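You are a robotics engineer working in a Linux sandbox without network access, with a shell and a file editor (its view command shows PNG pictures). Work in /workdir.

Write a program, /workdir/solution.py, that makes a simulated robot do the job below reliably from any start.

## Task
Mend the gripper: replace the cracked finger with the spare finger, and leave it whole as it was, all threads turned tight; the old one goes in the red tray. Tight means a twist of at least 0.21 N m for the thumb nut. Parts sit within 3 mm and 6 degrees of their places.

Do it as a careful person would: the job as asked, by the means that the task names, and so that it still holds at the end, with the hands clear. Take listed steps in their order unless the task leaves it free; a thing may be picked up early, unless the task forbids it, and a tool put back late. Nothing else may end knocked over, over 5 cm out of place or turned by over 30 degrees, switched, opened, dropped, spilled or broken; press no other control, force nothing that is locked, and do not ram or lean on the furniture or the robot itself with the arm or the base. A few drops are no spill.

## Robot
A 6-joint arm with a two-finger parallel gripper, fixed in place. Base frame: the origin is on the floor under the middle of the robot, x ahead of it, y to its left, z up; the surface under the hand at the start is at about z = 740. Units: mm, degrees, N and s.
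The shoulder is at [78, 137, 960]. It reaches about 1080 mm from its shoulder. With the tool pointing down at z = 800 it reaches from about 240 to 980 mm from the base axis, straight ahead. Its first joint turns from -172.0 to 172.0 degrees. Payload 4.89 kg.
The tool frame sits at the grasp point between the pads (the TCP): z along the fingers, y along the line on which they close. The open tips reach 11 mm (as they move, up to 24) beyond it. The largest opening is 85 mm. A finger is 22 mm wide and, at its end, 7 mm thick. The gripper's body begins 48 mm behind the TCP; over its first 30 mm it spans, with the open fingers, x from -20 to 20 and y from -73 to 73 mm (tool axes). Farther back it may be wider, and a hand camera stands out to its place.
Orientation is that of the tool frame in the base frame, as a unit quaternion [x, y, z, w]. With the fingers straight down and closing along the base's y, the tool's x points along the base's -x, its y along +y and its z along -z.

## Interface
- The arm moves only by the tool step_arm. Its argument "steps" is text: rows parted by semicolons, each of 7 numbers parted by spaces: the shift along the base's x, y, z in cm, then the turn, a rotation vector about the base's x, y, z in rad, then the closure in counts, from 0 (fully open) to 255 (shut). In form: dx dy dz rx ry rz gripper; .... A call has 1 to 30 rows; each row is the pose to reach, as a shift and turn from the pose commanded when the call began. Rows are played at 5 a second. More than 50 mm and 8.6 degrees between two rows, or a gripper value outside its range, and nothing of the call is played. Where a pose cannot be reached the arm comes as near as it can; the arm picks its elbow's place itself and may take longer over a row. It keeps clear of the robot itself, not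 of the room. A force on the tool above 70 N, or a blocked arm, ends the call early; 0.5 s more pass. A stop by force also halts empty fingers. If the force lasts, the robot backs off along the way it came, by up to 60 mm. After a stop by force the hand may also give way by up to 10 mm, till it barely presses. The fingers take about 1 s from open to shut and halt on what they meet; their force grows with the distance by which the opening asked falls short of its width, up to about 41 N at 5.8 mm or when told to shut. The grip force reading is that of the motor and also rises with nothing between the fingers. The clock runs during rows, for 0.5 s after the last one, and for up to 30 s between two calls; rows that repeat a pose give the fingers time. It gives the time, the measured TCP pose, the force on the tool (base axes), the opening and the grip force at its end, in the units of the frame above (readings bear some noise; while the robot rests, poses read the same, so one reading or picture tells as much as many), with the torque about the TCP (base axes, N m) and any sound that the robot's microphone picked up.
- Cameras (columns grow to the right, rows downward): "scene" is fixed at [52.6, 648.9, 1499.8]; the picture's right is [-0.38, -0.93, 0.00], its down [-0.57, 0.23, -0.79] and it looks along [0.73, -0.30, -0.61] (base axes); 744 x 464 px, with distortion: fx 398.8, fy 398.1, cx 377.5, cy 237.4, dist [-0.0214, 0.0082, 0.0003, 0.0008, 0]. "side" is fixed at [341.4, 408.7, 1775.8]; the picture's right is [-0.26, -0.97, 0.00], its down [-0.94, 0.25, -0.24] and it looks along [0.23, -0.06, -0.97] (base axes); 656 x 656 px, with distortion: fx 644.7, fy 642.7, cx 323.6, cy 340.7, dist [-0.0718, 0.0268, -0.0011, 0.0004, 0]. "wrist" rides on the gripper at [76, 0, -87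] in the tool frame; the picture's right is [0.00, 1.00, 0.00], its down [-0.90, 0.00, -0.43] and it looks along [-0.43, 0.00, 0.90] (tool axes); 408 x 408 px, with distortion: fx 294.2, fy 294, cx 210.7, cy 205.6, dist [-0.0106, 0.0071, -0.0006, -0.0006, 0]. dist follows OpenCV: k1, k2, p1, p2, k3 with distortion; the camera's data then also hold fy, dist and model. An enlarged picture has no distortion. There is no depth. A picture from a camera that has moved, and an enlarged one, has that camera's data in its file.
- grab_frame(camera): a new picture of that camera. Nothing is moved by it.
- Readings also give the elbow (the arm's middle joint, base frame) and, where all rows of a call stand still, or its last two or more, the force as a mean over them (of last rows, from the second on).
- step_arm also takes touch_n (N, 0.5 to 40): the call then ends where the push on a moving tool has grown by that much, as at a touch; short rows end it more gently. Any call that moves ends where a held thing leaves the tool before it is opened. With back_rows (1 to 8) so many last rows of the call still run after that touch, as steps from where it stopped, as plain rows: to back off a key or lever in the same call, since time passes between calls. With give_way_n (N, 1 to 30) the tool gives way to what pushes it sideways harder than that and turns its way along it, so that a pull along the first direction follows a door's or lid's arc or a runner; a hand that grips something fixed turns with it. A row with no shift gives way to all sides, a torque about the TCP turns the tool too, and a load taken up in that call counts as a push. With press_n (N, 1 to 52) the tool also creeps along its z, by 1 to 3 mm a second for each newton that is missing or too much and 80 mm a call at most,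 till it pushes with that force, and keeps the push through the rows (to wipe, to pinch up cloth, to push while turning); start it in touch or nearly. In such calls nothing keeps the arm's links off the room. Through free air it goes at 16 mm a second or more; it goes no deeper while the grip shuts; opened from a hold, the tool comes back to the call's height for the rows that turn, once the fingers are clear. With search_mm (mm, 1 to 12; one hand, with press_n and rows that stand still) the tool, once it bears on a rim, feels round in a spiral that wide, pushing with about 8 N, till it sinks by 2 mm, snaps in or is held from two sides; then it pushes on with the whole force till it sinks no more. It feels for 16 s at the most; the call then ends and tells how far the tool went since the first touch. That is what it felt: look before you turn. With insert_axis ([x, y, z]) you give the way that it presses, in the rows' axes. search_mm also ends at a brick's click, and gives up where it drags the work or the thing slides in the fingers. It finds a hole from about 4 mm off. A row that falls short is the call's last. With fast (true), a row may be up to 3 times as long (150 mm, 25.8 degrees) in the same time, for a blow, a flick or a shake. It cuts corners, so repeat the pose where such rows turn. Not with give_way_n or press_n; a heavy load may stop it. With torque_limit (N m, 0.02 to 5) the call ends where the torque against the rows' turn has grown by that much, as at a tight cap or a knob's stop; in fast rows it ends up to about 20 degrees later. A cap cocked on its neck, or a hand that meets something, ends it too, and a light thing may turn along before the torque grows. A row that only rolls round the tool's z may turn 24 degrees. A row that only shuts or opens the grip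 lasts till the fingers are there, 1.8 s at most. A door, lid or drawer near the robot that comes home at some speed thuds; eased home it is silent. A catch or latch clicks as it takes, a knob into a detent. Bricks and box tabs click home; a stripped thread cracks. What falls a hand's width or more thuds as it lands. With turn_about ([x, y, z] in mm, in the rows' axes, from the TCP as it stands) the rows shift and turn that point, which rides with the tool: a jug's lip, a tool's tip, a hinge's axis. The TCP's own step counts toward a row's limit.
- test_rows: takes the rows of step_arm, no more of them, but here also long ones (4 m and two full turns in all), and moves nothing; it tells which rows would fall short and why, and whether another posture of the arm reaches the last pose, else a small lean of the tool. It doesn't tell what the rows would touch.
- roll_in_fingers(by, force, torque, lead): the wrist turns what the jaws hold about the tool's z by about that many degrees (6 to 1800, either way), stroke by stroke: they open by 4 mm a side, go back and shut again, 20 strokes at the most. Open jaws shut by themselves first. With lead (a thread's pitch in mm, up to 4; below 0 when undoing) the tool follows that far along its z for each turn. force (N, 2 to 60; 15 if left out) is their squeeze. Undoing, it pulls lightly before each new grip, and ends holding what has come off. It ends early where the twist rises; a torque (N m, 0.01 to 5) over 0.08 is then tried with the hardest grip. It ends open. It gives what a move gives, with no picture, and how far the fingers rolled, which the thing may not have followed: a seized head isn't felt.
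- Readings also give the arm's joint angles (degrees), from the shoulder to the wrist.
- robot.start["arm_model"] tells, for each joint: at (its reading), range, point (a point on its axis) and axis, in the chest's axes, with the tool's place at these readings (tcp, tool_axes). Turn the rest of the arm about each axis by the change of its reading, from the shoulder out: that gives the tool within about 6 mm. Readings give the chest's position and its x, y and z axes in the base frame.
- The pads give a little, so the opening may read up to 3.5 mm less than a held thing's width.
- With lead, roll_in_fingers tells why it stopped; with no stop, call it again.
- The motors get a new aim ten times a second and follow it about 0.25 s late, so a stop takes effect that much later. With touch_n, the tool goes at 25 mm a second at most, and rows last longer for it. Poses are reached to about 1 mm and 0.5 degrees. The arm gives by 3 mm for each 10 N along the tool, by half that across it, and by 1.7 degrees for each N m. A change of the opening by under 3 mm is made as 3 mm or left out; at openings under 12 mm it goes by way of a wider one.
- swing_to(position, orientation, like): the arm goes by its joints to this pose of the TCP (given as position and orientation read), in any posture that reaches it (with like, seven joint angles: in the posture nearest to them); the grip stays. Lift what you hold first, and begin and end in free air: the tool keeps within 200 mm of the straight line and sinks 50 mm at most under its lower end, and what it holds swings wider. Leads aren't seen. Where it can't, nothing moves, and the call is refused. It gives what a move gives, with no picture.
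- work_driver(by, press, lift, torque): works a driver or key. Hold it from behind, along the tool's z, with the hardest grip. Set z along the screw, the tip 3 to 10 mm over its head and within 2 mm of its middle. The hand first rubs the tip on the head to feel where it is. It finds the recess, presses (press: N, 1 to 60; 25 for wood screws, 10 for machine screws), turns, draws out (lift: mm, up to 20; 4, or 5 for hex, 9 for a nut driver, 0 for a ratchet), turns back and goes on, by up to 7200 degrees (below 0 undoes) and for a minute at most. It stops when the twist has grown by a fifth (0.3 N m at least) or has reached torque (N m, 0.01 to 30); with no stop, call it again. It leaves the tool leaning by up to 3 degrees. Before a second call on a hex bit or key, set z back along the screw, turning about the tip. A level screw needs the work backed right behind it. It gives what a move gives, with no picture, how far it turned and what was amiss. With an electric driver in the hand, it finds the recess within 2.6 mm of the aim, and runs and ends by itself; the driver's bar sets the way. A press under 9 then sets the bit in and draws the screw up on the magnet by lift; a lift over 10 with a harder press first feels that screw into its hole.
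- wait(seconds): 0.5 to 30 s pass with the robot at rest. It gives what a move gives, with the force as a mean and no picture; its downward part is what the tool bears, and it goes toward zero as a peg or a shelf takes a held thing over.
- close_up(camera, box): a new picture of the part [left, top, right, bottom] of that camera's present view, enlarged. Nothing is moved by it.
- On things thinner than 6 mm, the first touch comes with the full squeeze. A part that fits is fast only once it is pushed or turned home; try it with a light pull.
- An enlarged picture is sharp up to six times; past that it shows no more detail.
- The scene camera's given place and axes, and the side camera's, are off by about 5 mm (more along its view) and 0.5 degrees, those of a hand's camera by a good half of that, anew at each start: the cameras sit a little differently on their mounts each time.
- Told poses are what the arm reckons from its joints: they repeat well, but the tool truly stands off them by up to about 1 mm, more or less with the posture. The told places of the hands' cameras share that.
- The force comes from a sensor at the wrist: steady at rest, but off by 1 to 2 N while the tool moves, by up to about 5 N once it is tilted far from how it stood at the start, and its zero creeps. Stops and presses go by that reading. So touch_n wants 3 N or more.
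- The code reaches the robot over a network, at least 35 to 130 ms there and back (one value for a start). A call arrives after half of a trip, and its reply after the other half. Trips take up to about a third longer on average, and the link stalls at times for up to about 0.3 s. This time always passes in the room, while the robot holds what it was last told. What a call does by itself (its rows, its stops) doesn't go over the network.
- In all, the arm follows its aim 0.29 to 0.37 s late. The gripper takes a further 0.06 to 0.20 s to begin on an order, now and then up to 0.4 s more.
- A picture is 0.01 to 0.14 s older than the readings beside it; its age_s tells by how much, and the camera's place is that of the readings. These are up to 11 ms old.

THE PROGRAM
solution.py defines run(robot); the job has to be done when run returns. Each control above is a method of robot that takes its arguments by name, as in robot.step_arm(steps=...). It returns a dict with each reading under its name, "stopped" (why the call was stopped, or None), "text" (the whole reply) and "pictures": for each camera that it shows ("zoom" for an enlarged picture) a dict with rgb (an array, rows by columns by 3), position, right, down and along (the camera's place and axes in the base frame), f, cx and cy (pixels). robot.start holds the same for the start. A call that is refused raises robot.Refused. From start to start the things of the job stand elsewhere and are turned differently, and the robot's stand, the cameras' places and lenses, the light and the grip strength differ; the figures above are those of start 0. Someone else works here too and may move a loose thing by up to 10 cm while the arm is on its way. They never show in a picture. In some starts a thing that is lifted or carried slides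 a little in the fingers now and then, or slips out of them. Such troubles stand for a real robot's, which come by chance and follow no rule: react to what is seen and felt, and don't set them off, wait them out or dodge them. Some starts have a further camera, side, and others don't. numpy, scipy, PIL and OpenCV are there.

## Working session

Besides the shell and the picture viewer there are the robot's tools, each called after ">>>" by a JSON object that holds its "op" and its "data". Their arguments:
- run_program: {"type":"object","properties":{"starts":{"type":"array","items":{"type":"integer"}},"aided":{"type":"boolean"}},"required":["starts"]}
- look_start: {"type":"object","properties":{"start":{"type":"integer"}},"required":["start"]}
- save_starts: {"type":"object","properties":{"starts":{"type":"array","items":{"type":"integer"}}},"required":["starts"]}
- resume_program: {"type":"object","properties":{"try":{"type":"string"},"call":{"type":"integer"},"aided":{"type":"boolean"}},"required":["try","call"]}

Start 0 reads:
time_s: 0.0
position: [571.7, 69.6, 1116.8]
orientation: [-0.001, 1.0, 0.0, -0.001]
ft_force: [0.0, 0.0, 0.0]
moment: [0.0, 0.0, 0.0]
gripper_width: 85.1
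grasp_force: 0.0
joint angles: [-7.3, 1.1, 0.0, 92.7, 93.7, 90.0, -7.4]
elbow: [68.8, 6.1, 1384.9]
chest position: [-0.2, 0.0, 959.9]
chest axes: [[1.0, 0.0, 0.0], [0.0, 1.0, 0.0], [0.0, 0.0, 1.0]]
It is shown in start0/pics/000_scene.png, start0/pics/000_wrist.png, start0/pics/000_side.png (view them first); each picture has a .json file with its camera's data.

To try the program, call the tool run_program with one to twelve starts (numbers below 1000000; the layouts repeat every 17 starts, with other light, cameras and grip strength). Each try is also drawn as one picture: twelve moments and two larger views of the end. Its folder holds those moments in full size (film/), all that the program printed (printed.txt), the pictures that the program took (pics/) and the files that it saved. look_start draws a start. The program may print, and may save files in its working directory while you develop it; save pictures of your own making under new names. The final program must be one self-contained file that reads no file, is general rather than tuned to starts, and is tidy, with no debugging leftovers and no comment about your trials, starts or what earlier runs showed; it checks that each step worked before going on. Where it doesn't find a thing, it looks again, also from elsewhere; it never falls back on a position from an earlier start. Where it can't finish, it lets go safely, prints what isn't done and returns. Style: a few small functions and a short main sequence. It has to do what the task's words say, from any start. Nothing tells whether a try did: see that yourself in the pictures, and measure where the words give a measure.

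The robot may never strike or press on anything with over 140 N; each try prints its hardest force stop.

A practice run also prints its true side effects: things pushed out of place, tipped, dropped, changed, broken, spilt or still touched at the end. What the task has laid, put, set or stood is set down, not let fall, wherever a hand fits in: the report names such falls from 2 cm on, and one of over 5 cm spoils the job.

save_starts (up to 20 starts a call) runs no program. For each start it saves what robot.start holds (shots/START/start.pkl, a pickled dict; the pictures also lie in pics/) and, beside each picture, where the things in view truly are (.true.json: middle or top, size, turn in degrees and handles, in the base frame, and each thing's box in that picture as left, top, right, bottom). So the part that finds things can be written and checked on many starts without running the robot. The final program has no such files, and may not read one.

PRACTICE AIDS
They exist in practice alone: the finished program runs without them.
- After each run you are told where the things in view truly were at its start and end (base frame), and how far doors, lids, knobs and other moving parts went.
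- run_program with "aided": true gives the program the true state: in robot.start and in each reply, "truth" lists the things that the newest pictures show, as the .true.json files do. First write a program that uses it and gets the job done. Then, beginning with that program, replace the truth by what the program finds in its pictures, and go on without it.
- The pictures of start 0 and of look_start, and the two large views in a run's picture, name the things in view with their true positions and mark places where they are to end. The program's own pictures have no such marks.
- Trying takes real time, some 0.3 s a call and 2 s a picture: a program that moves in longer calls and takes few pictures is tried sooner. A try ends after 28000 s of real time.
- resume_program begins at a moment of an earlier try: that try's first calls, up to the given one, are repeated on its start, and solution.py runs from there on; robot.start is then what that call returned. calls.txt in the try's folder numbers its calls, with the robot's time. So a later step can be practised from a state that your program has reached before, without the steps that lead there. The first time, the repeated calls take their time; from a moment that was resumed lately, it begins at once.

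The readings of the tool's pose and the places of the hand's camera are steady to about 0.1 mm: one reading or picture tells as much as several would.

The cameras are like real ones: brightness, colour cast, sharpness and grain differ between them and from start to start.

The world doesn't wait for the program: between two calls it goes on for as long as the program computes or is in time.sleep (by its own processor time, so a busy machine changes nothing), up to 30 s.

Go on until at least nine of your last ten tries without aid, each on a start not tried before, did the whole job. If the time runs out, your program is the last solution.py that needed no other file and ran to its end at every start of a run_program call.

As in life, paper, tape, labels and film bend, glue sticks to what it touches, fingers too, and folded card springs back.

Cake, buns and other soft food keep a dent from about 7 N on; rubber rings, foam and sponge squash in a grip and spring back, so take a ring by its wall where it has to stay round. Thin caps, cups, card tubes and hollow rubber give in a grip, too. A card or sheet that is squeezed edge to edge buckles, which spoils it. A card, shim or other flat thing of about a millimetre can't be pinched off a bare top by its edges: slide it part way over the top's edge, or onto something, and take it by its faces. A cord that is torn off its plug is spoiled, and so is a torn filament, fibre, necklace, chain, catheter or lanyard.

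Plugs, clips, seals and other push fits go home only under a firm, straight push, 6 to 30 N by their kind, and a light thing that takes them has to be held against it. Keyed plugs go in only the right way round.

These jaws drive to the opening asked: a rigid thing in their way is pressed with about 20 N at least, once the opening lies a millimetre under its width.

```bash
cd /workdir; ls -laR . | head -50; cat start0/pics/*.json
```

```text
.:
total 16
drwxr-xr-x  4 agent agent 4096 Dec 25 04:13 .
drwxr-xr-x 22 root  root  4096 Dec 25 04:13 ..
drwxr-xr-x  2 agent agent 4096 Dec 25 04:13 pics
drwxr-xr-x  3 agent agent 4096 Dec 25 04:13 start0

./pics:
total 8
drwxr-xr-x 2 agent agent 4096 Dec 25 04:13 .
drwxr-xr-x 4 agent agent 4096 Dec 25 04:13 ..

./start0:
total 12
drwxr-xr-x 3 agent agent 4096 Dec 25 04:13 .
drwxr-xr-x 4 agent agent 4096 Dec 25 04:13 ..
drwxr-xr-x 2 agent agent 4096 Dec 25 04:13 pics

./start0/pics:
total 1096
drwxr-xr-x 2 agent agent   4096 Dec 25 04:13 .
drwxr-xr-x 3 agent agent   4096 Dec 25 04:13 ..
-rw-r--r-- 1 agent agent    273 Jan  1  1970 000_scene.json
-rw-r--r-- 1 agent agent 419060 Jan  1  1970 000_scene.png
-rw-r--r-- 1 agent agent    276 Jan  1  1970 000_side.json
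-rw-r--r-- 1 agent agent 481647 Jan  1  1970 000_side.png
-rw-r--r-- 1 agent agent    273 Jan  1  1970 000_wrist.json
-rw-r--r-- 1 agent agent 195323 Jan  1  1970 000_wrist.png
{"position": [52.6, 648.9, 1499.8], "right": [-0.3767, -0.9263, 0.0], "down": [-0.5692, 0.2314, -0.789], "along": [0.7309, -0.2972, -0.6144], "f": 398.8, "cx": 377.5, "cy": 237.4, "fy": 398.1, "dist": [-0.0214, 0.0082, 0.0003, 0.0008, 0], "model": "radial", "age_s": 0.091}{"position": [341.4, 408.7, 1775.8], "right": [-0.2611, -0.9653, 0.0], "down": [-0.9378, 0.2536, -0.2371], "along": [0.2289, -0.0619, -0.9715], "f": 644.7, "cx": 323.6, "cy": 340.7, "fy": 642.7, "dist": [-0.0718, 0.0268, -0.0011, 0.0004, 0], "model": "radial", "age_s": 0.108}{"position": [495.3, 70.3, 1203.6], "right": [-0.0023, 1.0, -0.0002], "down": [0.9032, 0.0022, 0.4292], "along": [0.4292, 0.0008, -0.9032], "f": 294.2, "cx": 210.7, "cy": 205.6, "fy": 294.0, "dist": [-0.0106, 0.0071, -0.0006, -0.0006, 0], "model": "radial", "age_s": 0.091}
```

View /workdir/start0/pics/000_scene.png

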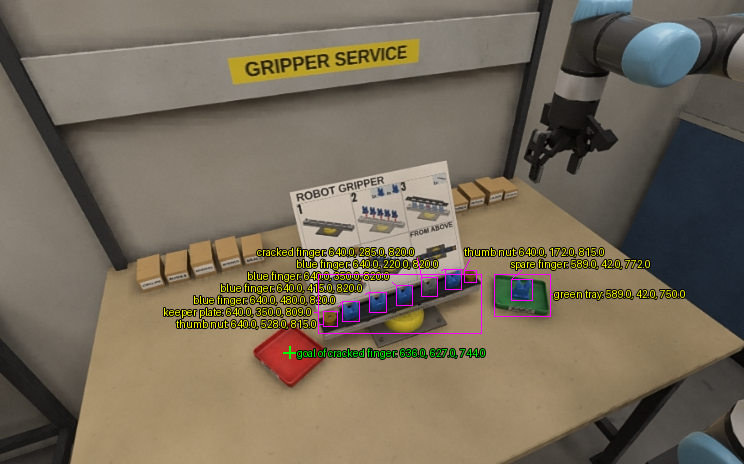

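View /workdir/start0/pics/000_wrist.png

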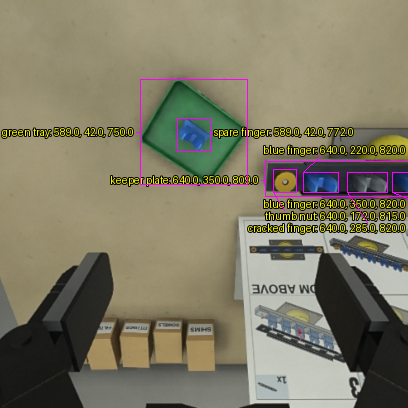

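View /workdir/start0/pics/000_side.png

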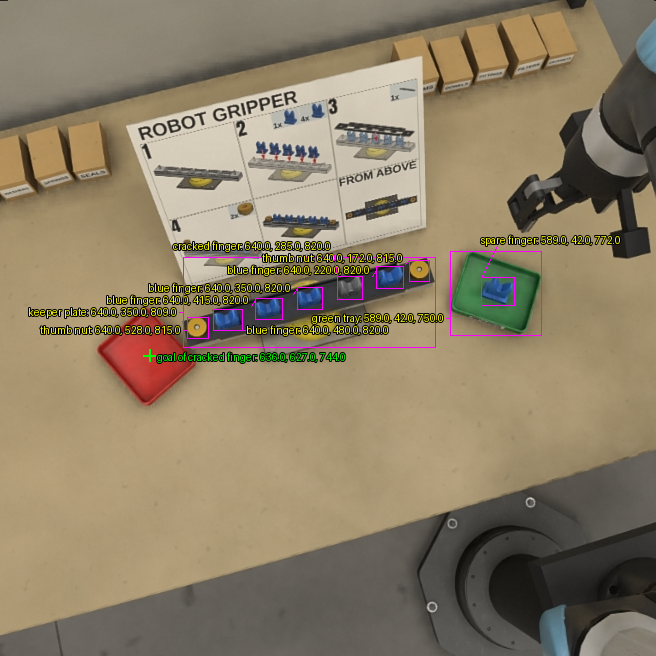

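>>> {"op": "save_starts", "data": {"starts": [0,1,2,3,4,5,6,7,8,9,10,11,12,13,14,15,16]}}

```text
shots/0: start.pkl, pics/000_scene.true.json, pics/000_wrist.true.json, pics/000_side.true.json
shots/1: start.pkl, pics/000_scene.true.json, pics/000_wrist.true.json, pics/000_side.true.json
shots/2: start.pkl, pics/000_scene.true.json, pics/000_wrist.true.json, pics/000_side.true.json
shots/3: start.pkl, pics/000_scene.true.json, pics/000_wrist.true.json, pics/000_side.true.json
shots/4: start.pkl, pics/000_scene.true.json, pics/000_wrist.true.json, pics/000_side.true.json
shots/5: start.pkl, pics/000_scene.true.json, pics/000_wrist.true.json, pics/000_side.true.json
shots/6: start.pkl, pics/000_scene.true.json, pics/000_wrist.true.json, pics/000_side.true.json
shots/7: start.pkl, pics/000_scene.true.json, pics/000_wrist.true.json, pics/000_side.true.json
shots/8: start.pkl, pics/000_scene.true.json, pics/000_wrist.true.json, pics/000_side.true.json
shots/9: start.pkl, pics/000_scene.true.json, pics/000_wrist.true.json, pics/000_side.true.json
shots/10: start.pkl, pics/000_scene.true.json, pics/000_wrist.true.json, pics/000_side.true.json
shots/11: start.pkl, pics/000_scene.true.json, pics/000_wrist.true.json, pics/000_side.true.json
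shots/12: start.pkl, pics/000_scene.true.json, pics/000_wrist.true.json, pics/000_side.true.json
shots/13: start.pkl, pics/000_scene.true.json, pics/000_wrist.true.json, pics/000_side.true.json
shots/14: start.pkl, pics/000_scene.true.json, pics/000_wrist.true.json, pics/000_side.true.json
shots/15: start.pkl, pics/000_scene.true.json, pics/000_wrist.true.json, pics/000_side.true.json
shots/16: start.pkl, pics/000_scene.true.json, pics/000_wrist.true.json, pics/000_side.true.json
```

```bash
cd /workdir; ls -R shots | head -40; cat shots/0/pics/*side.true.json; nproc; free -g; python -c "import cv2, scipy, numpy; print(cv2.__version__, scipy.__version__, numpy.__version__)"; python --version; pip list 2>/dev/null
```

```text
shots:
0
1
10
11
12
13
14
15
16
2
3
4
5
6
7
8
9

shots/0:
pics
start.pkl

shots/0/pics:
000_scene.json
000_scene.png
000_scene.true.json
000_side.json
000_side.png
000_side.true.json
000_wrist.json
000_wrist.png
000_wrist.true.json

shots/1:
pics
start.pkl

shots/1/pics:
000_scene.json
{"time_s": 0.0, "things": [{"name": "blue finger", "centre": [640.0, 480.0, 820.0], "size": [42.0, 26.0, 56.0], "yaw": -90.0, "tilt": 0, "foot_top_z": [792.0, 848.0], "box": [213, 309, 242, 330]}, {"name": "blue finger", "centre": [640.0, 415.0, 820.0], "size": [42.0, 26.0, 56.0], "yaw": -90.0, "tilt": 0, "foot_top_z": [792.0, 848.0], "box": [255, 298, 282, 319]}, {"name": "blue finger", "centre": [640.0, 350.0, 820.0], "size": [42.0, 26.0, 56.0], "yaw": -90.0, "tilt": 0, "foot_top_z": [792.0, 848.0], "box": [297, 287, 322, 309]}, {"name": "spare finger", "centre": [589.0, 42.0, 772.0], "size": [42.0, 26.0, 56.0], "yaw": -125.0, "tilt": 0, "foot_top_z": [744.0, 800.0], "box": [481, 277, 514, 305]}, {"name": "blue finger", "centre": [640.0, 220.0, 820.0], "size": [42.0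, 26.0, 56.0], "yaw": -90.0, "tilt": 0, "foot_top_z": [792.0, 848.0], "box": [376, 266, 403, 288]}, {"name": "keeper plate", "centre": [640.0, 350.0, 809.0], "size": [400.0, 48.0, 14.0], "yaw": -90.0, "tilt": 0, "foot_top_z": [802.0, 816.0], "box": [183, 257, 435, 347]}, {"name": "thumb nut", "centre": [640.0, 528.0, 815.0], "size": [30.0, 30.0, 18.0], "yaw": -90.0, "tilt": 0, "foot_top_z": [806.0, 824.0], "box": [187, 317, 208, 338]}, {"name": "thumb nut", "centre": [640.0, 172.0, 815.0], "size": [30.0, 30.0, 18.0], "yaw": -90.0, "tilt": 0, "foot_top_z": [806.0, 824.0], "box": [409, 260, 429, 281]}, {"name": "cracked finger", "centre": [640.0, 285.0, 820.0], "size": [42.0, 26.0, 56.0], "yaw": -90.0, "tilt": 0, "foot_top_z": [792.0, 848.0], "box": [337, 276, 362, 299]}, {"name": "red tray", "top": [636.0, 627.0, 744.0], "size": [120.0, 100.0], "yaw": -152.0}, {"name": "green tray", "centre": [589.0, 42.0, 750.0], "size": [130.0, 110.0, 20.0], "yaw": -125.0, "tilt": 0, "foot_top_z": [740.0, 760.0], "box": [450, 251, 541, 335]}]}2
               total        used        free      shared  buff/cache   available
Mem:               3           0           3           0           0           3
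Swap:              0           0           0
4.12.0 1.16.1 2.3.5
Python 3.13.15
```

```bash
cd /workdir; cat > ana0.py <<'E'
import pickle, json, numpy as np
for s in range(17):
    st=pickle.load(open(f'shots/{s}/start.pkl','rb'))
    if s==0:
        for k,v in st.items():
            if k!='pictures': print(k, v)
        print({k:(v.keys()) for k,v in st['pictures'].items()})
    things={}
    print('---',s, st['position'], st['orientation'], st['joint_angles'] if 'joint_angles' in st else st.get('joint angles'), {k:(v['rgb'].shape, round(v['f']), v['position']) for k,v in st['pictures'].items()})
    seen=[]
    for c in st['pictures']:
        for t in json.load(open(f'shots/{s}/pics/000_{c}.true.json'))['things']:
            key=(t['name'],tuple(t.get('centre',t.get('top'))))
            if key not in seen:
                seen.append(key); print('   ',t['name'],t.get('centre',t.get('top')),t['size'],t['yaw'])
E
python ana0.py
```

```text
stopped None
text time_s: 0.0
position: [571.7, 69.6, 1116.8]
orientation: [-0.001, 1.0, 0.0, -0.001]
ft_force: [0.0, 0.0, 0.0]
moment: [0.0, 0.0, 0.0]
gripper_width: 85.1
grasp_force: 0.0
joint angles: [-7.3, 1.1, 0.0, 92.7, 93.7, 90.0, -7.4]
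elbow: [68.8, 6.1, 1384.9]
chest position: [-0.2, 0.0, 959.9]
chest axes: [[1.0, 0.0, 0.0], [0.0, 1.0, 0.0], [0.0, 0.0, 1.0]]
time_s 0.0
position [571.7, 69.6, 1116.8]
orientation [-0.001, 1.0, 0.0, -0.001]
ft_force [0.0, 0.0, 0.0]
moment [0.0, 0.0, 0.0]
gripper_width 85.1
grasp_force 0.0
joint angles [-7.3, 1.1, 0.0, 92.7, 93.7, 90.0, -7.4]
elbow [68.8, 6.1, 1384.9]
chest position [-0.2, 0.0, 959.9]
chest axes [[1.0, 0.0, 0.0], [0.0, 1.0, 0.0], [0.0, 0.0, 1.0]]
arm_model {'at': [-7.28, 1.08, 0.0, 92.72, 93.7, 90.03, -7.38], 'range': [[-170.0, 170.0], [-95.0, 112.0], [0.0, 0.0], [2.0, 164.0], [-66.0, 273.0], [-170.0, 170.0], [-175.0, 175.0]], 'point': [[60.0, 0.0, 0.0], [77.5, 136.9, 0.0], [77.5, 136.9, 0.0], [68.8, 5.9, 424.9], [456.8, -43.6, 399.0], [472.9, 82.4, 399.0], [571.9, 69.7, 298.8]], 'axis': [[0.0, 0.0, 1.0], [0.1267, 0.9919, 0.0], [0.0, 0.0, 0.0], [0.1267, 0.9919, 0.0], [-0.1267, -0.9919, 0.0], [-0.9919, 0.1267, 0.0017], [-0.0017, -0.0003, -1.0]], 'slides': [False, False, False, False, False, False, False], 'tcp': [571.7, 69.6, 156.8], 'tool_axes': [[-1.0, -0.0018, 0.0017], [-0.0018, 1.0, -0.0003], [-0.0017, -0.0003, -1.0]]}
{'scene': dict_keys(['position', 'right', 'down', 'along', 'f', 'cx', 'cy', 'fy', 'dist', 'model', 'age_s', 'rgb']), 'wrist': dict_keys(['position', 'right', 'down', 'along', 'f', 'cx', 'cy', 'fy', 'dist', 'model', 'age_s', 'rgb']), 'side': dict_keys(['position', 'right', 'down', 'along', 'f', 'cx', 'cy', 'fy', 'dist', 'model', 'age_s', 'rgb'])}
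--- 0 [571.7, 69.6, 1116.8] [-0.001, 1.0, 0.0, -0.001] [-7.3, 1.1, 0.0, 92.7, 93.7, 90.0, -7.4] {'scene': ((464, 744, 3), 399, array([  52.6,  648.9, 1499.8])), 'wrist': ((408, 408, 3), 294, array([ 495.3,   70.3, 1203.6])), 'side': ((656, 656, 3), 645, array([ 341.4,  408.7, 1775.8]))}
    blue finger [640.0, 480.0, 820.0] [42.0, 26.0, 56.0] -90.0
    blue finger [640.0, 415.0, 820.0] [42.0, 26.0, 56.0] -90.0
    blue finger [640.0, 350.0, 820.0] [42.0, 26.0, 56.0] -90.0
    spare finger [589.0, 42.0, 772.0] [42.0, 26.0, 56.0] -125.0
    blue finger [640.0, 220.0, 820.0] [42.0, 26.0, 56.0] -90.0
    keeper plate [640.0, 350.0, 809.0] [400.0, 48.0, 14.0] -90.0
    thumb nut [640.0, 528.0, 815.0] [30.0, 30.0, 18.0] -90.0
    thumb nut [640.0, 172.0, 815.0] [30.0, 30.0, 18.0] -90.0
    cracked finger [640.0, 285.0, 820.0] [42.0, 26.0, 56.0] -90.0
    red tray [636.0, 627.0, 744.0] [120.0, 100.0] -152.0
    green tray [589.0, 42.0, 750.0] [130.0, 110.0, 20.0] -125.0
--- 1 [525.4, 194.7, 1069.0] [0.0, 1.0, 0.0, 0.0] [7.3, 0.2, 0.0, 100.7, 100.9, 90.0, 7.3] {'scene': ((464, 744, 3), 402, array([ 222.7, -648.7, 1500.1])), 'wrist': ((408, 408, 3), 294, array([ 448.6,  194.3, 1155.9])), 'side': ((656, 656, 3), 791, array([ 352.6,  -20.6, 1726.8]))}
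    blue finger [740.0, 80.0, 820.0] [42.0, 26.0, 56.0] -90.0
    blue finger [740.0, 15.0, 820.0] [42.0, 26.0, 56.0] -90.0
    blue finger [740.0, -50.0, 820.0] [42.0, 26.0, 56.0] -90.0
    spare finger [781.0, -385.0, 772.0] [42.0, 26.0, 56.0] -78.0
    blue finger [740.0, -180.0, 820.0] [42.0, 26.0, 56.0] -90.0
    keeper plate [740.0, -50.0, 809.0] [400.0, 48.0, 14.0] -90.0
    thumb nut [740.0, 128.0, 815.0] [30.0, 30.0, 18.0] -90.0
    thumb nut [740.0, -228.0, 815.0] [30.0, 30.0, 18.0] -90.0
    cracked finger [740.0, -115.0, 820.0] [42.0, 26.0, 56.0] -90.0
    red tray [716.0, 159.0, 744.0] [120.0, 100.0] 146.0
    red tray [716.0, 159.0, 750.0] [130.0, 110.0, 20.0] 146.0
--- 2 [547.1, 99.5, 1122.2] [0.0, 1.0, 0.0, 0.0] [-4.1, -1.7, 0.0, 94.7, 93.0, 90.0, -4.1] {'scene': ((464, 744, 3), 341, array([ 222.9, -648.8, 1340.3])), 'wrist': ((408, 408, 3), 294, array([ 469.8,   99.8, 1208.9])), 'side': ((656, 656, 3), 746, array([ 488.5,  371.4, 1750.2]))}
    blue finger [640.0, 430.0, 820.0] [42.0, 26.0, 56.0] -90.0
    blue finger [640.0, 365.0, 820.0] [42.0, 26.0, 56.0] -90.0
    blue finger [640.0, 300.0, 820.0] [42.0, 26.0, 56.0] -90.0
    spare finger [538.0, 41.0, 772.0] [42.0, 26.0, 56.0] -111.0
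    blue finger [640.0, 170.0, 820.0] [42.0, 26.0, 56.0] -90.0
    keeper plate [640.0, 300.0, 809.0] [400.0, 48.0, 14.0] -90.0
    thumb nut [640.0, 478.0, 815.0] [30.0, 30.0, 18.0] -90.0
    thumb nut [640.0, 122.0, 815.0] [30.0, 30.0, 18.0] -90.0
    cracked finger [640.0, 235.0, 820.0] [42.0, 26.0, 56.0] -90.0
    red tray [672.0, 547.0, 744.0] [120.0, 100.0] -106.0
    green tray [538.0, 41.0, 750.0] [130.0, 110.0, 20.0] -111.0
--- 3 [405.8, 344.3, 1081.2] [0.0, 1.0, 0.0, 0.0] [28.9, -2.4, 0.0, 101.5, 99.0, 90.0, 28.9] {'scene': ((464, 744, 3), 342, array([  53.1,  650.1, 1500.3])), 'wrist': ((408, 408, 3), 294, array([ 328.5,  344.6, 1167.9])), 'side': ((656, 656, 3), 794, array([ 246.7,  549.9, 1674.3]))}
    blue finger [640.0, 580.0, 820.0] [42.0, 26.0, 56.0] -90.0
    blue finger [640.0, 515.0, 820.0] [42.0, 26.0, 56.0] -90.0
    blue finger [640.0, 450.0, 820.0] [42.0, 26.0, 56.0] -90.0
    spare finger [569.0, 235.0, 772.0] [42.0, 26.0, 56.0] -98.0
    blue finger [640.0, 320.0, 820.0] [42.0, 26.0, 56.0] -90.0
    keeper plate [640.0, 450.0, 809.0] [400.0, 48.0, 14.0] -90.0
    thumb nut [640.0, 628.0, 815.0] [30.0, 30.0, 18.0] -90.0
    thumb nut [640.0, 272.0, 815.0] [30.0, 30.0, 18.0] -90.0
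    cracked finger [640.0, 385.0, 820.0] [42.0, 26.0, 56.0] -90.0
    red tray [610.0, 722.0, 744.0] [120.0, 100.0] 87.0
    green tray [569.0, 235.0, 750.0] [130.0, 110.0, 20.0] -98.0
--- 4 [116.0, 460.4, 1064.4] [0.0, 1.0, 0.0, 0.0] [66.3, -5.5, 0.0, 106.7, 101.3, 90.0, 66.3] {'scene': ((464, 744, 3), 350, array([ 400. ,  499.1, 1498.6])), 'wrist': ((408, 408, 3), 294, array([  39.8,  461.3, 1151.3])), 'side': ((656, 656, 3), 833, array([ 229.2,  322.9, 1799.8]))}
    blue finger [640.0, 480.0, 820.0] [42.0, 26.0, 56.0] -90.0
    blue finger [640.0, 415.0, 820.0] [42.0, 26.0, 56.0] -90.0
    blue finger [640.0, 350.0, 820.0] [42.0, 26.0, 56.0] -90.0
    spare finger [750.0, 72.0, 772.0] [42.0, 26.0, 56.0] -123.0
    blue finger [640.0, 220.0, 820.0] [42.0, 26.0, 56.0] -90.0
    keeper plate [640.0, 350.0, 809.0] [400.0, 48.0, 14.0] -90.0
    thumb nut [640.0, 528.0, 815.0] [30.0, 30.0, 18.0] -90.0
    thumb nut [640.0, 172.0, 815.0] [30.0, 30.0, 18.0] -90.0
    cracked finger [640.0, 285.0, 820.0] [42.0, 26.0, 56.0] -90.0
    red tray [545.0, 543.0, 744.0] [120.0, 100.0] 94.0
--- 5 [557.1, -60.6, 1117.0] [0.0, 1.0, 0.0, 0.0] [-22.5, -1.2, 0.0, 94.9, 93.8, 90.0, -22.4] {'scene': ((464, 744, 3), 380, array([ 220.3, -496.8, 1340.5])), 'wrist': ((408, 408, 3), 294, array([ 481.2,  -59.8, 1204.2])), 'side': ((656, 656, 3), 833, array([ 357.1,  231.8, 2129.2]))}
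    blue finger [740.0, 530.0, 820.0] [42.0, 26.0, 56.0] -90.0
    blue finger [740.0, 465.0, 820.0] [42.0, 26.0, 56.0] -90.0
    blue finger [740.0, 400.0, 820.0] [42.0, 26.0, 56.0] -90.0
    spare finger [666.0, 113.0, 772.0] [42.0, 26.0, 56.0] -85.0
    blue finger [740.0, 270.0, 820.0] [42.0, 26.0, 56.0] -90.0
    keeper plate [740.0, 400.0, 809.0] [400.0, 48.0, 14.0] -90.0
    thumb nut [740.0, 578.0, 815.0] [30.0, 30.0, 18.0] -90.0
    thumb nut [740.0, 222.0, 815.0] [30.0, 30.0, 18.0] -90.0
    cracked finger [740.0, 335.0, 820.0] [42.0, 26.0, 56.0] -90.0
    red tray [765.0, 635.0, 744.0] [120.0, 100.0] 156.0
    green tray [666.0, 113.0, 750.0] [130.0, 110.0, 20.0] -85.0
--- 6 [154.8, 409.9, 1033.5] [0.0, 1.0, 0.0, 0.001] [58.4, -10.8, 0.0, 115.9, 105.1, 90.1, 58.4] {'scene': ((464, 744, 3), 344, array([ 220.1,  649.7, 1498.5])), 'wrist': ((408, 408, 3), 294, array([  78. ,  410.5, 1120.2])), 'side': ((656, 656, 3), 833, array([ 358.2,  459.8, 1790.7]))}
    blue finger [640.0, 530.0, 820.0] [42.0, 26.0, 56.0] -90.0
    blue finger [640.0, 465.0, 820.0] [42.0, 26.0, 56.0] -90.0
    blue finger [640.0, 400.0, 820.0] [42.0, 26.0, 56.0] -90.0
    spare finger [539.0, 232.0, 772.0] [42.0, 26.0, 56.0] -111.0
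    blue finger [640.0, 270.0, 820.0] [42.0, 26.0, 56.0] -90.0
    keeper plate [640.0, 400.0, 809.0] [400.0, 48.0, 14.0] -90.0
    thumb nut [640.0, 578.0, 815.0] [30.0, 30.0, 18.0] -90.0
    thumb nut [640.0, 222.0, 815.0] [30.0, 30.0, 18.0] -90.0
    cracked finger [640.0, 335.0, 820.0] [42.0, 26.0, 56.0] -90.0
    red tray [663.0, 656.0, 744.0] [120.0, 100.0] 75.0
--- 7 [465.2, 382.2, 1051.7] [0.0, 1.0, 0.001, 0.0] [29.4, 7.9, 0.0, 95.0, 102.9, 89.9, 29.4] {'scene': ((464, 744, 3), 359, array([  53.1,  650.6, 1340.5])), 'wrist': ((408, 408, 3), 294, array([ 389.3,  380.9, 1139.1])), 'side': ((656, 656, 3), 636, array([ 400.6,  536.4, 1733. ]))}
    blue finger [690.0, 580.0, 820.0] [42.0, 26.0, 56.0] -90.0
    blue finger [690.0, 515.0, 820.0] [42.0, 26.0, 56.0] -90.0
    blue finger [690.0, 450.0, 820.0] [42.0, 26.0, 56.0] -90.0
    spare finger [737.0, 142.0, 772.0] [42.0, 26.0, 56.0] -119.0
    blue finger [690.0, 320.0, 820.0] [42.0, 26.0, 56.0] -90.0
    keeper plate [690.0, 450.0, 809.0] [400.0, 48.0, 14.0] -90.0
    thumb nut [690.0, 628.0, 815.0] [30.0, 30.0, 18.0] -90.0
    thumb nut [690.0, 272.0, 815.0] [30.0, 30.0, 18.0] -90.0
    cracked finger [690.0, 385.0, 820.0] [42.0, 26.0, 56.0] -90.0
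    red tray [587.0, 605.0, 744.0] [120.0, 100.0] -38.0
    red tray [587.0, 605.0, 750.0] [130.0, 110.0, 20.0] -38.0
--- 8 [512.2, 64.3, 1094.1] [0.0, 1.0, 0.0, 0.001] [-9.0, -7.1, 0.0, 103.8, 96.7, 90.0, -9.0] {'scene': ((464, 744, 3), 362, array([  52.2, -648.1, 1340. ])), 'wrist': ((408, 408, 3), 294, array([ 435.1,   64.9, 1181.1])), 'side': ((656, 656, 3), 833, array([ 460.2, -145. , 1837.9]))}
    blue finger [792.0, -466.0, 820.0] [42.0, 26.0, 56.0] -135.0
    blue finger [746.0, -512.0, 820.0] [42.0, 26.0, 56.0] -135.0
    blue finger [700.0, -558.0, 820.0] [42.0, 26.0, 56.0] -135.0
    spare finger [529.0, -766.0, 772.0] [42.0, 26.0, 56.0] -109.0
    blue finger [608.0, -650.0, 820.0] [42.0, 26.0, 56.0] -135.0
    keeper plate [700.0, -558.0, 809.0] [400.0, 48.0, 14.0] -135.0
    thumb nut [826.0, -432.0, 815.0] [30.0, 30.0, 18.0] -135.0
    thumb nut [574.0, -684.0, 815.0] [30.0, 30.0, 18.0] -135.0
    cracked finger [654.0, -604.0, 820.0] [42.0, 26.0, 56.0] -135.0
    red tray [847.0, -406.0, 744.0] [120.0, 100.0] 63.0
--- 9 [560.0, -23.3, 1039.0] [0.0, 1.0, 0.0, 0.0] [-18.2, 0.5, 0.0, 104.9, 105.5, 90.0, -18.2] {'scene': ((464, 744, 3), 360, array([ 222.6,  498.7, 1340. ])), 'wrist': ((408, 408, 3), 294, array([ 483. ,  -22.6, 1125.8])), 'side': ((656, 656, 3), 594, array([ 798.2,  306.9, 1782.5]))}
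    blue finger [740.0, 480.0, 820.0] [42.0, 26.0, 56.0] -90.0
    blue finger [740.0, 415.0, 820.0] [42.0, 26.0, 56.0] -90.0
    blue finger [740.0, 350.0, 820.0] [42.0, 26.0, 56.0] -90.0
    spare finger [632.0, 45.0, 772.0] [42.0, 26.0, 56.0] -84.0
    blue finger [740.0, 220.0, 820.0] [42.0, 26.0, 56.0] -90.0
    keeper plate [740.0, 350.0, 809.0] [400.0, 48.0, 14.0] -90.0
    thumb nut [740.0, 528.0, 815.0] [30.0, 30.0, 18.0] -90.0
    thumb nut [740.0, 172.0, 815.0] [30.0, 30.0, 18.0] -90.0
    cracked finger [740.0, 285.0, 820.0] [42.0, 26.0, 56.0] -90.0
    red tray [752.0, 564.0, 744.0] [120.0, 100.0] 124.0
    green tray [632.0, 45.0, 750.0] [130.0, 110.0, 20.0] -84.0
--- 10 [543.3, 138.4, 1057.7] [-0.001, 1.0, 0.0, 0.0] [0.5, 0.3, 0.0, 102.3, 102.6, 90.0, 0.4] {'scene': ((464, 744, 3), 346, array([ 221.8,  648. , 1339.7])), 'wrist': ((408, 408, 3), 294, array([ 467.2,  137.5, 1144.4])), 'side': ((656, 656, 3), 697, array([ 798.6,  402.9, 1746. ]))}
    blue finger [690.0, 430.0, 820.0] [42.0, 26.0, 56.0] -90.0
    blue finger [690.0, 365.0, 820.0] [42.0, 26.0, 56.0] -90.0
    blue finger [690.0, 300.0, 820.0] [42.0, 26.0, 56.0] -90.0
    spare finger [665.0, 7.0, 772.0] [42.0, 26.0, 56.0] -126.0
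    blue finger [690.0, 170.0, 820.0] [42.0, 26.0, 56.0] -90.0
    keeper plate [690.0, 300.0, 809.0] [400.0, 48.0, 14.0] -90.0
    thumb nut [690.0, 478.0, 815.0] [30.0, 30.0, 18.0] -90.0
    thumb nut [690.0, 122.0, 815.0] [30.0, 30.0, 18.0] -90.0
    cracked finger [690.0, 235.0, 820.0] [42.0, 26.0, 56.0] -90.0
    red tray [678.0, 525.0, 744.0] [120.0, 100.0] 37.0
    green tray [665.0, 7.0, 750.0] [130.0, 110.0, 20.0] -126.0
    leaflet [898.0, 239.0, 873.0] [420.0, 193.0, 265.0] -84.0
--- 11 [624.2, 128.5, 1031.2] [0.0, 1.0, -0.001, -0.002] [-0.5, 11.6, 0.0, 93.6, 105.1, 90.1, -0.5] {'scene': ((464, 744, 3), 378, array([ 222.5,  649.4, 1339.6])), 'wrist': ((408, 408, 3), 294, array([ 547.3,  129.2, 1118.4])), 'side': ((656, 656, 3), 833, array([ 308.5,  372. , 1712.3]))}
    blue finger [640.0, 380.0, 820.0] [42.0, 26.0, 56.0] -90.0
    blue finger [640.0, 315.0, 820.0] [42.0, 26.0, 56.0] -90.0
    blue finger [640.0, 250.0, 820.0] [42.0, 26.0, 56.0] -90.0
    spare finger [770.0, -58.0, 772.0] [42.0, 26.0, 56.0] -61.0
    blue finger [640.0, 120.0, 820.0] [42.0, 26.0, 56.0] -90.0
    keeper plate [640.0, 250.0, 809.0] [400.0, 48.0, 14.0] -90.0
    thumb nut [640.0, 428.0, 815.0] [30.0, 30.0, 18.0] -90.0
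    thumb nut [640.0, 72.0, 815.0] [30.0, 30.0, 18.0] -90.0
    cracked finger [640.0, 185.0, 820.0] [42.0, 26.0, 56.0] -90.0
    red tray [602.0, 467.0, 744.0] [120.0, 100.0] 67.0
    leaflet [858.0, 322.0, 873.0] [420.0, 193.0, 265.0] -91.0
    green tray [770.0, -58.0, 750.0] [130.0, 110.0, 20.0] -61.0
    red tray [602.0, 467.0, 750.0] [130.0, 110.0, 20.0] 67.0
--- 12 [555.3, -76.5, 1095.8] [0.0, 1.0, 0.0, 0.0] [-24.3, -0.8, 0.0, 97.7, 96.9, 90.0, -24.3] {'scene': ((464, 744, 3), 317, array([ 222.8,  499.8, 1499.9])), 'wrist': ((408, 408, 3), 294, array([ 479.7,  -76. , 1182.9])), 'side': ((656, 656, 3), 798, array([ 659.2,  390.2, 1784.8]))}
    blue finger [740.0, 480.0, 820.0] [42.0, 26.0, 56.0] -90.0
    blue finger [740.0, 415.0, 820.0] [42.0, 26.0, 56.0] -90.0
    blue finger [740.0, 350.0, 820.0] [42.0, 26.0, 56.0] -90.0
    spare finger [675.0, 125.0, 772.0] [42.0, 26.0, 56.0] -52.0
    blue finger [740.0, 220.0, 820.0] [42.0, 26.0, 56.0] -90.0
    keeper plate [740.0, 350.0, 809.0] [400.0, 48.0, 14.0] -90.0
    thumb nut [740.0, 528.0, 815.0] [30.0, 30.0, 18.0] -90.0
    thumb nut [740.0, 172.0, 815.0] [30.0, 30.0, 18.0] -90.0
    cracked finger [740.0, 285.0, 820.0] [42.0, 26.0, 56.0] -90.0
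    red tray [663.0, 571.0, 744.0] [120.0, 100.0] 88.0
    green tray [675.0, 125.0, 750.0] [130.0, 110.0, 20.0] -52.0
--- 13 [-256.5, -732.3, 1133.1] [0.0, 1.0, 0.0, 0.0] [-123.0, 48.3, 0.0, 21.9, 70.3, 90.0, -123.0] {'scene': ((464, 744, 3), 261, array([ 398.3, -500.3, 1498.9])), 'wrist': ((408, 408, 3), 294, array([-333.4, -731.9, 1220.1])), 'side': ((656, 656, 3), 578, array([ 188.7, -417.3, 1823.2]))}
    blue finger [380.0, -640.0, 820.0] [42.0, 26.0, 56.0] 180.0
    blue finger [315.0, -640.0, 820.0] [42.0, 26.0, 56.0] 180.0
    blue finger [250.0, -640.0, 820.0] [42.0, 26.0, 56.0] 180.0
    spare finger [48.0, -515.0, 772.0] [42.0, 26.0, 56.0] -149.0
    blue finger [120.0, -640.0, 820.0] [42.0, 26.0, 56.0] 180.0
    keeper plate [250.0, -640.0, 809.0] [400.0, 48.0, 14.0] 180.0
    thumb nut [428.0, -640.0, 815.0] [30.0, 30.0, 18.0] -180.0
    thumb nut [72.0, -640.0, 815.0] [30.0, 30.0, 18.0] -180.0
    cracked finger [185.0, -640.0, 820.0] [42.0, 26.0, 56.0] 180.0
    red tray [464.0, -625.0, 744.0] [120.0, 100.0] 144.0
--- 14 [268.3, 468.9, 1028.4] [0.0, 1.0, 0.0, 0.0] [50.9, 2.7, 0.0, 104.2, 107.0, 90.0, 51.0] {'scene': ((464, 744, 3), 357, array([ 400.5,  500. , 1498.5])), 'wrist': ((408, 408, 3), 294, array([ 191.5,  468.2, 1115.2])), 'side': ((656, 656, 3), 804, array([ 312.1,  356.3, 1763.2]))}
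    blue finger [640.0, 380.0, 820.0] [42.0, 26.0, 56.0] -90.0
    blue finger [640.0, 315.0, 820.0] [42.0, 26.0, 56.0] -90.0
    blue finger [640.0, 250.0, 820.0] [42.0, 26.0, 56.0] -90.0
    spare finger [696.0, -46.0, 772.0] [42.0, 26.0, 56.0] -83.0
    blue finger [640.0, 120.0, 820.0] [42.0, 26.0, 56.0] -90.0
    keeper plate [640.0, 250.0, 809.0] [400.0, 48.0, 14.0] -90.0
    thumb nut [640.0, 428.0, 815.0] [30.0, 30.0, 18.0] -90.0
    thumb nut [640.0, 72.0, 815.0] [30.0, 30.0, 18.0] -90.0
    cracked finger [640.0, 185.0, 820.0] [42.0, 26.0, 56.0] -90.0
    red tray [682.0, 509.0, 744.0] [120.0, 100.0] -20.0
--- 15 [310.3, 346.0, 1079.0] [0.0, 1.0, 0.0, 0.001] [35.9, -11.2, 0.0, 109.4, 98.3, 90.1, 35.8] {'scene': ((464, 744, 3), 301, array([  49.6, -497.8, 1499.2])), 'wrist': ((408, 408, 3), 294, array([ 233.8,  346.6, 1165.7])), 'side': ((656, 656, 3), 824, array([ 324. ,  240.5, 1713. ]))}
    blue finger [640.0, 430.0, 820.0] [42.0, 26.0, 56.0] -90.0
    blue finger [640.0, 365.0, 820.0] [42.0, 26.0, 56.0] -90.0
    blue finger [640.0, 300.0, 820.0] [42.0, 26.0, 56.0] -90.0
    spare finger [525.0, 65.0, 772.0] [42.0, 26.0, 56.0] -88.0
    blue finger [640.0, 170.0, 820.0] [42.0, 26.0, 56.0] -90.0
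    keeper plate [640.0, 300.0, 809.0] [400.0, 48.0, 14.0] -90.0
    thumb nut [640.0, 478.0, 815.0] [30.0, 30.0, 18.0] -90.0
    thumb nut [640.0, 122.0, 815.0] [30.0, 30.0, 18.0] -90.0
    cracked finger [640.0, 235.0, 820.0] [42.0, 26.0, 56.0] -90.0
--- 16 [417.2, 253.4, 1078.3] [0.0, 1.0, 0.0, 0.001] [17.5, -9.6, 0.0, 108.2, 98.7, 90.0, 17.5] {'scene': ((464, 744, 3), 297, array([  52.7,  500.3, 1339.8])), 'wrist': ((408, 408, 3), 294, array([ 340.8,  254.2, 1165.4])), 'side': ((656, 656, 3), 760, array([ 531.1,  324.6, 1761.2]))}
    blue finger [640.0, 430.0, 820.0] [42.0, 26.0, 56.0] -90.0
    blue finger [640.0, 365.0, 820.0] [42.0, 26.0, 56.0] -90.0
    blue finger [640.0, 300.0, 820.0] [42.0, 26.0, 56.0] -90.0
    spare finger [542.0, 35.0, 772.0] [42.0, 26.0, 56.0] -116.0
    blue finger [640.0, 170.0, 820.0] [42.0, 26.0, 56.0] -90.0
    keeper plate [640.0, 300.0, 809.0] [400.0, 48.0, 14.0] -90.0
    thumb nut [640.0, 478.0, 815.0] [30.0, 30.0, 18.0] -90.0
    thumb nut [640.0, 122.0, 815.0] [30.0, 30.0, 18.0] -90.0
    cracked finger [640.0, 235.0, 820.0] [42.0, 26.0, 56.0] -90.0
    red tray [714.0, 520.0, 744.0] [120.0, 100.0] -96.0
    green tray [542.0, 35.0, 750.0] [130.0, 110.0, 20.0] -116.0
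```

```bash
cd /workdir; mkdir -p v; cat > mont.py <<'E'
import pickle, numpy as np, cv2
for cam,(w,h),cols in (('scene',(620,386),3),('side',(500,500),3)):
    ims=[]
    for s in range(17):
        st=pickle.load(open(f'shots/{s}/start.pkl','rb'))
        im=cv2.resize(st['pictures'][cam]['rgb'][:,:,::-1].copy(),(w,h),interpolation=cv2.INTER_AREA)
        cv2.putText(im,str(s),(5,25),0,1,(0,255,255),2)
        ims.append(im)
    ims.append(ims[0]*0)
    for k in range(2):
        sub=ims[9*k:9*k+9]
        cv2.imwrite(f'v/m_{cam}{k}.png',np.vstack([np.hstack(sub[i:i+3]) for i in range(0,9,3)]))
E
python mont.py
```

```text
(no output)
```

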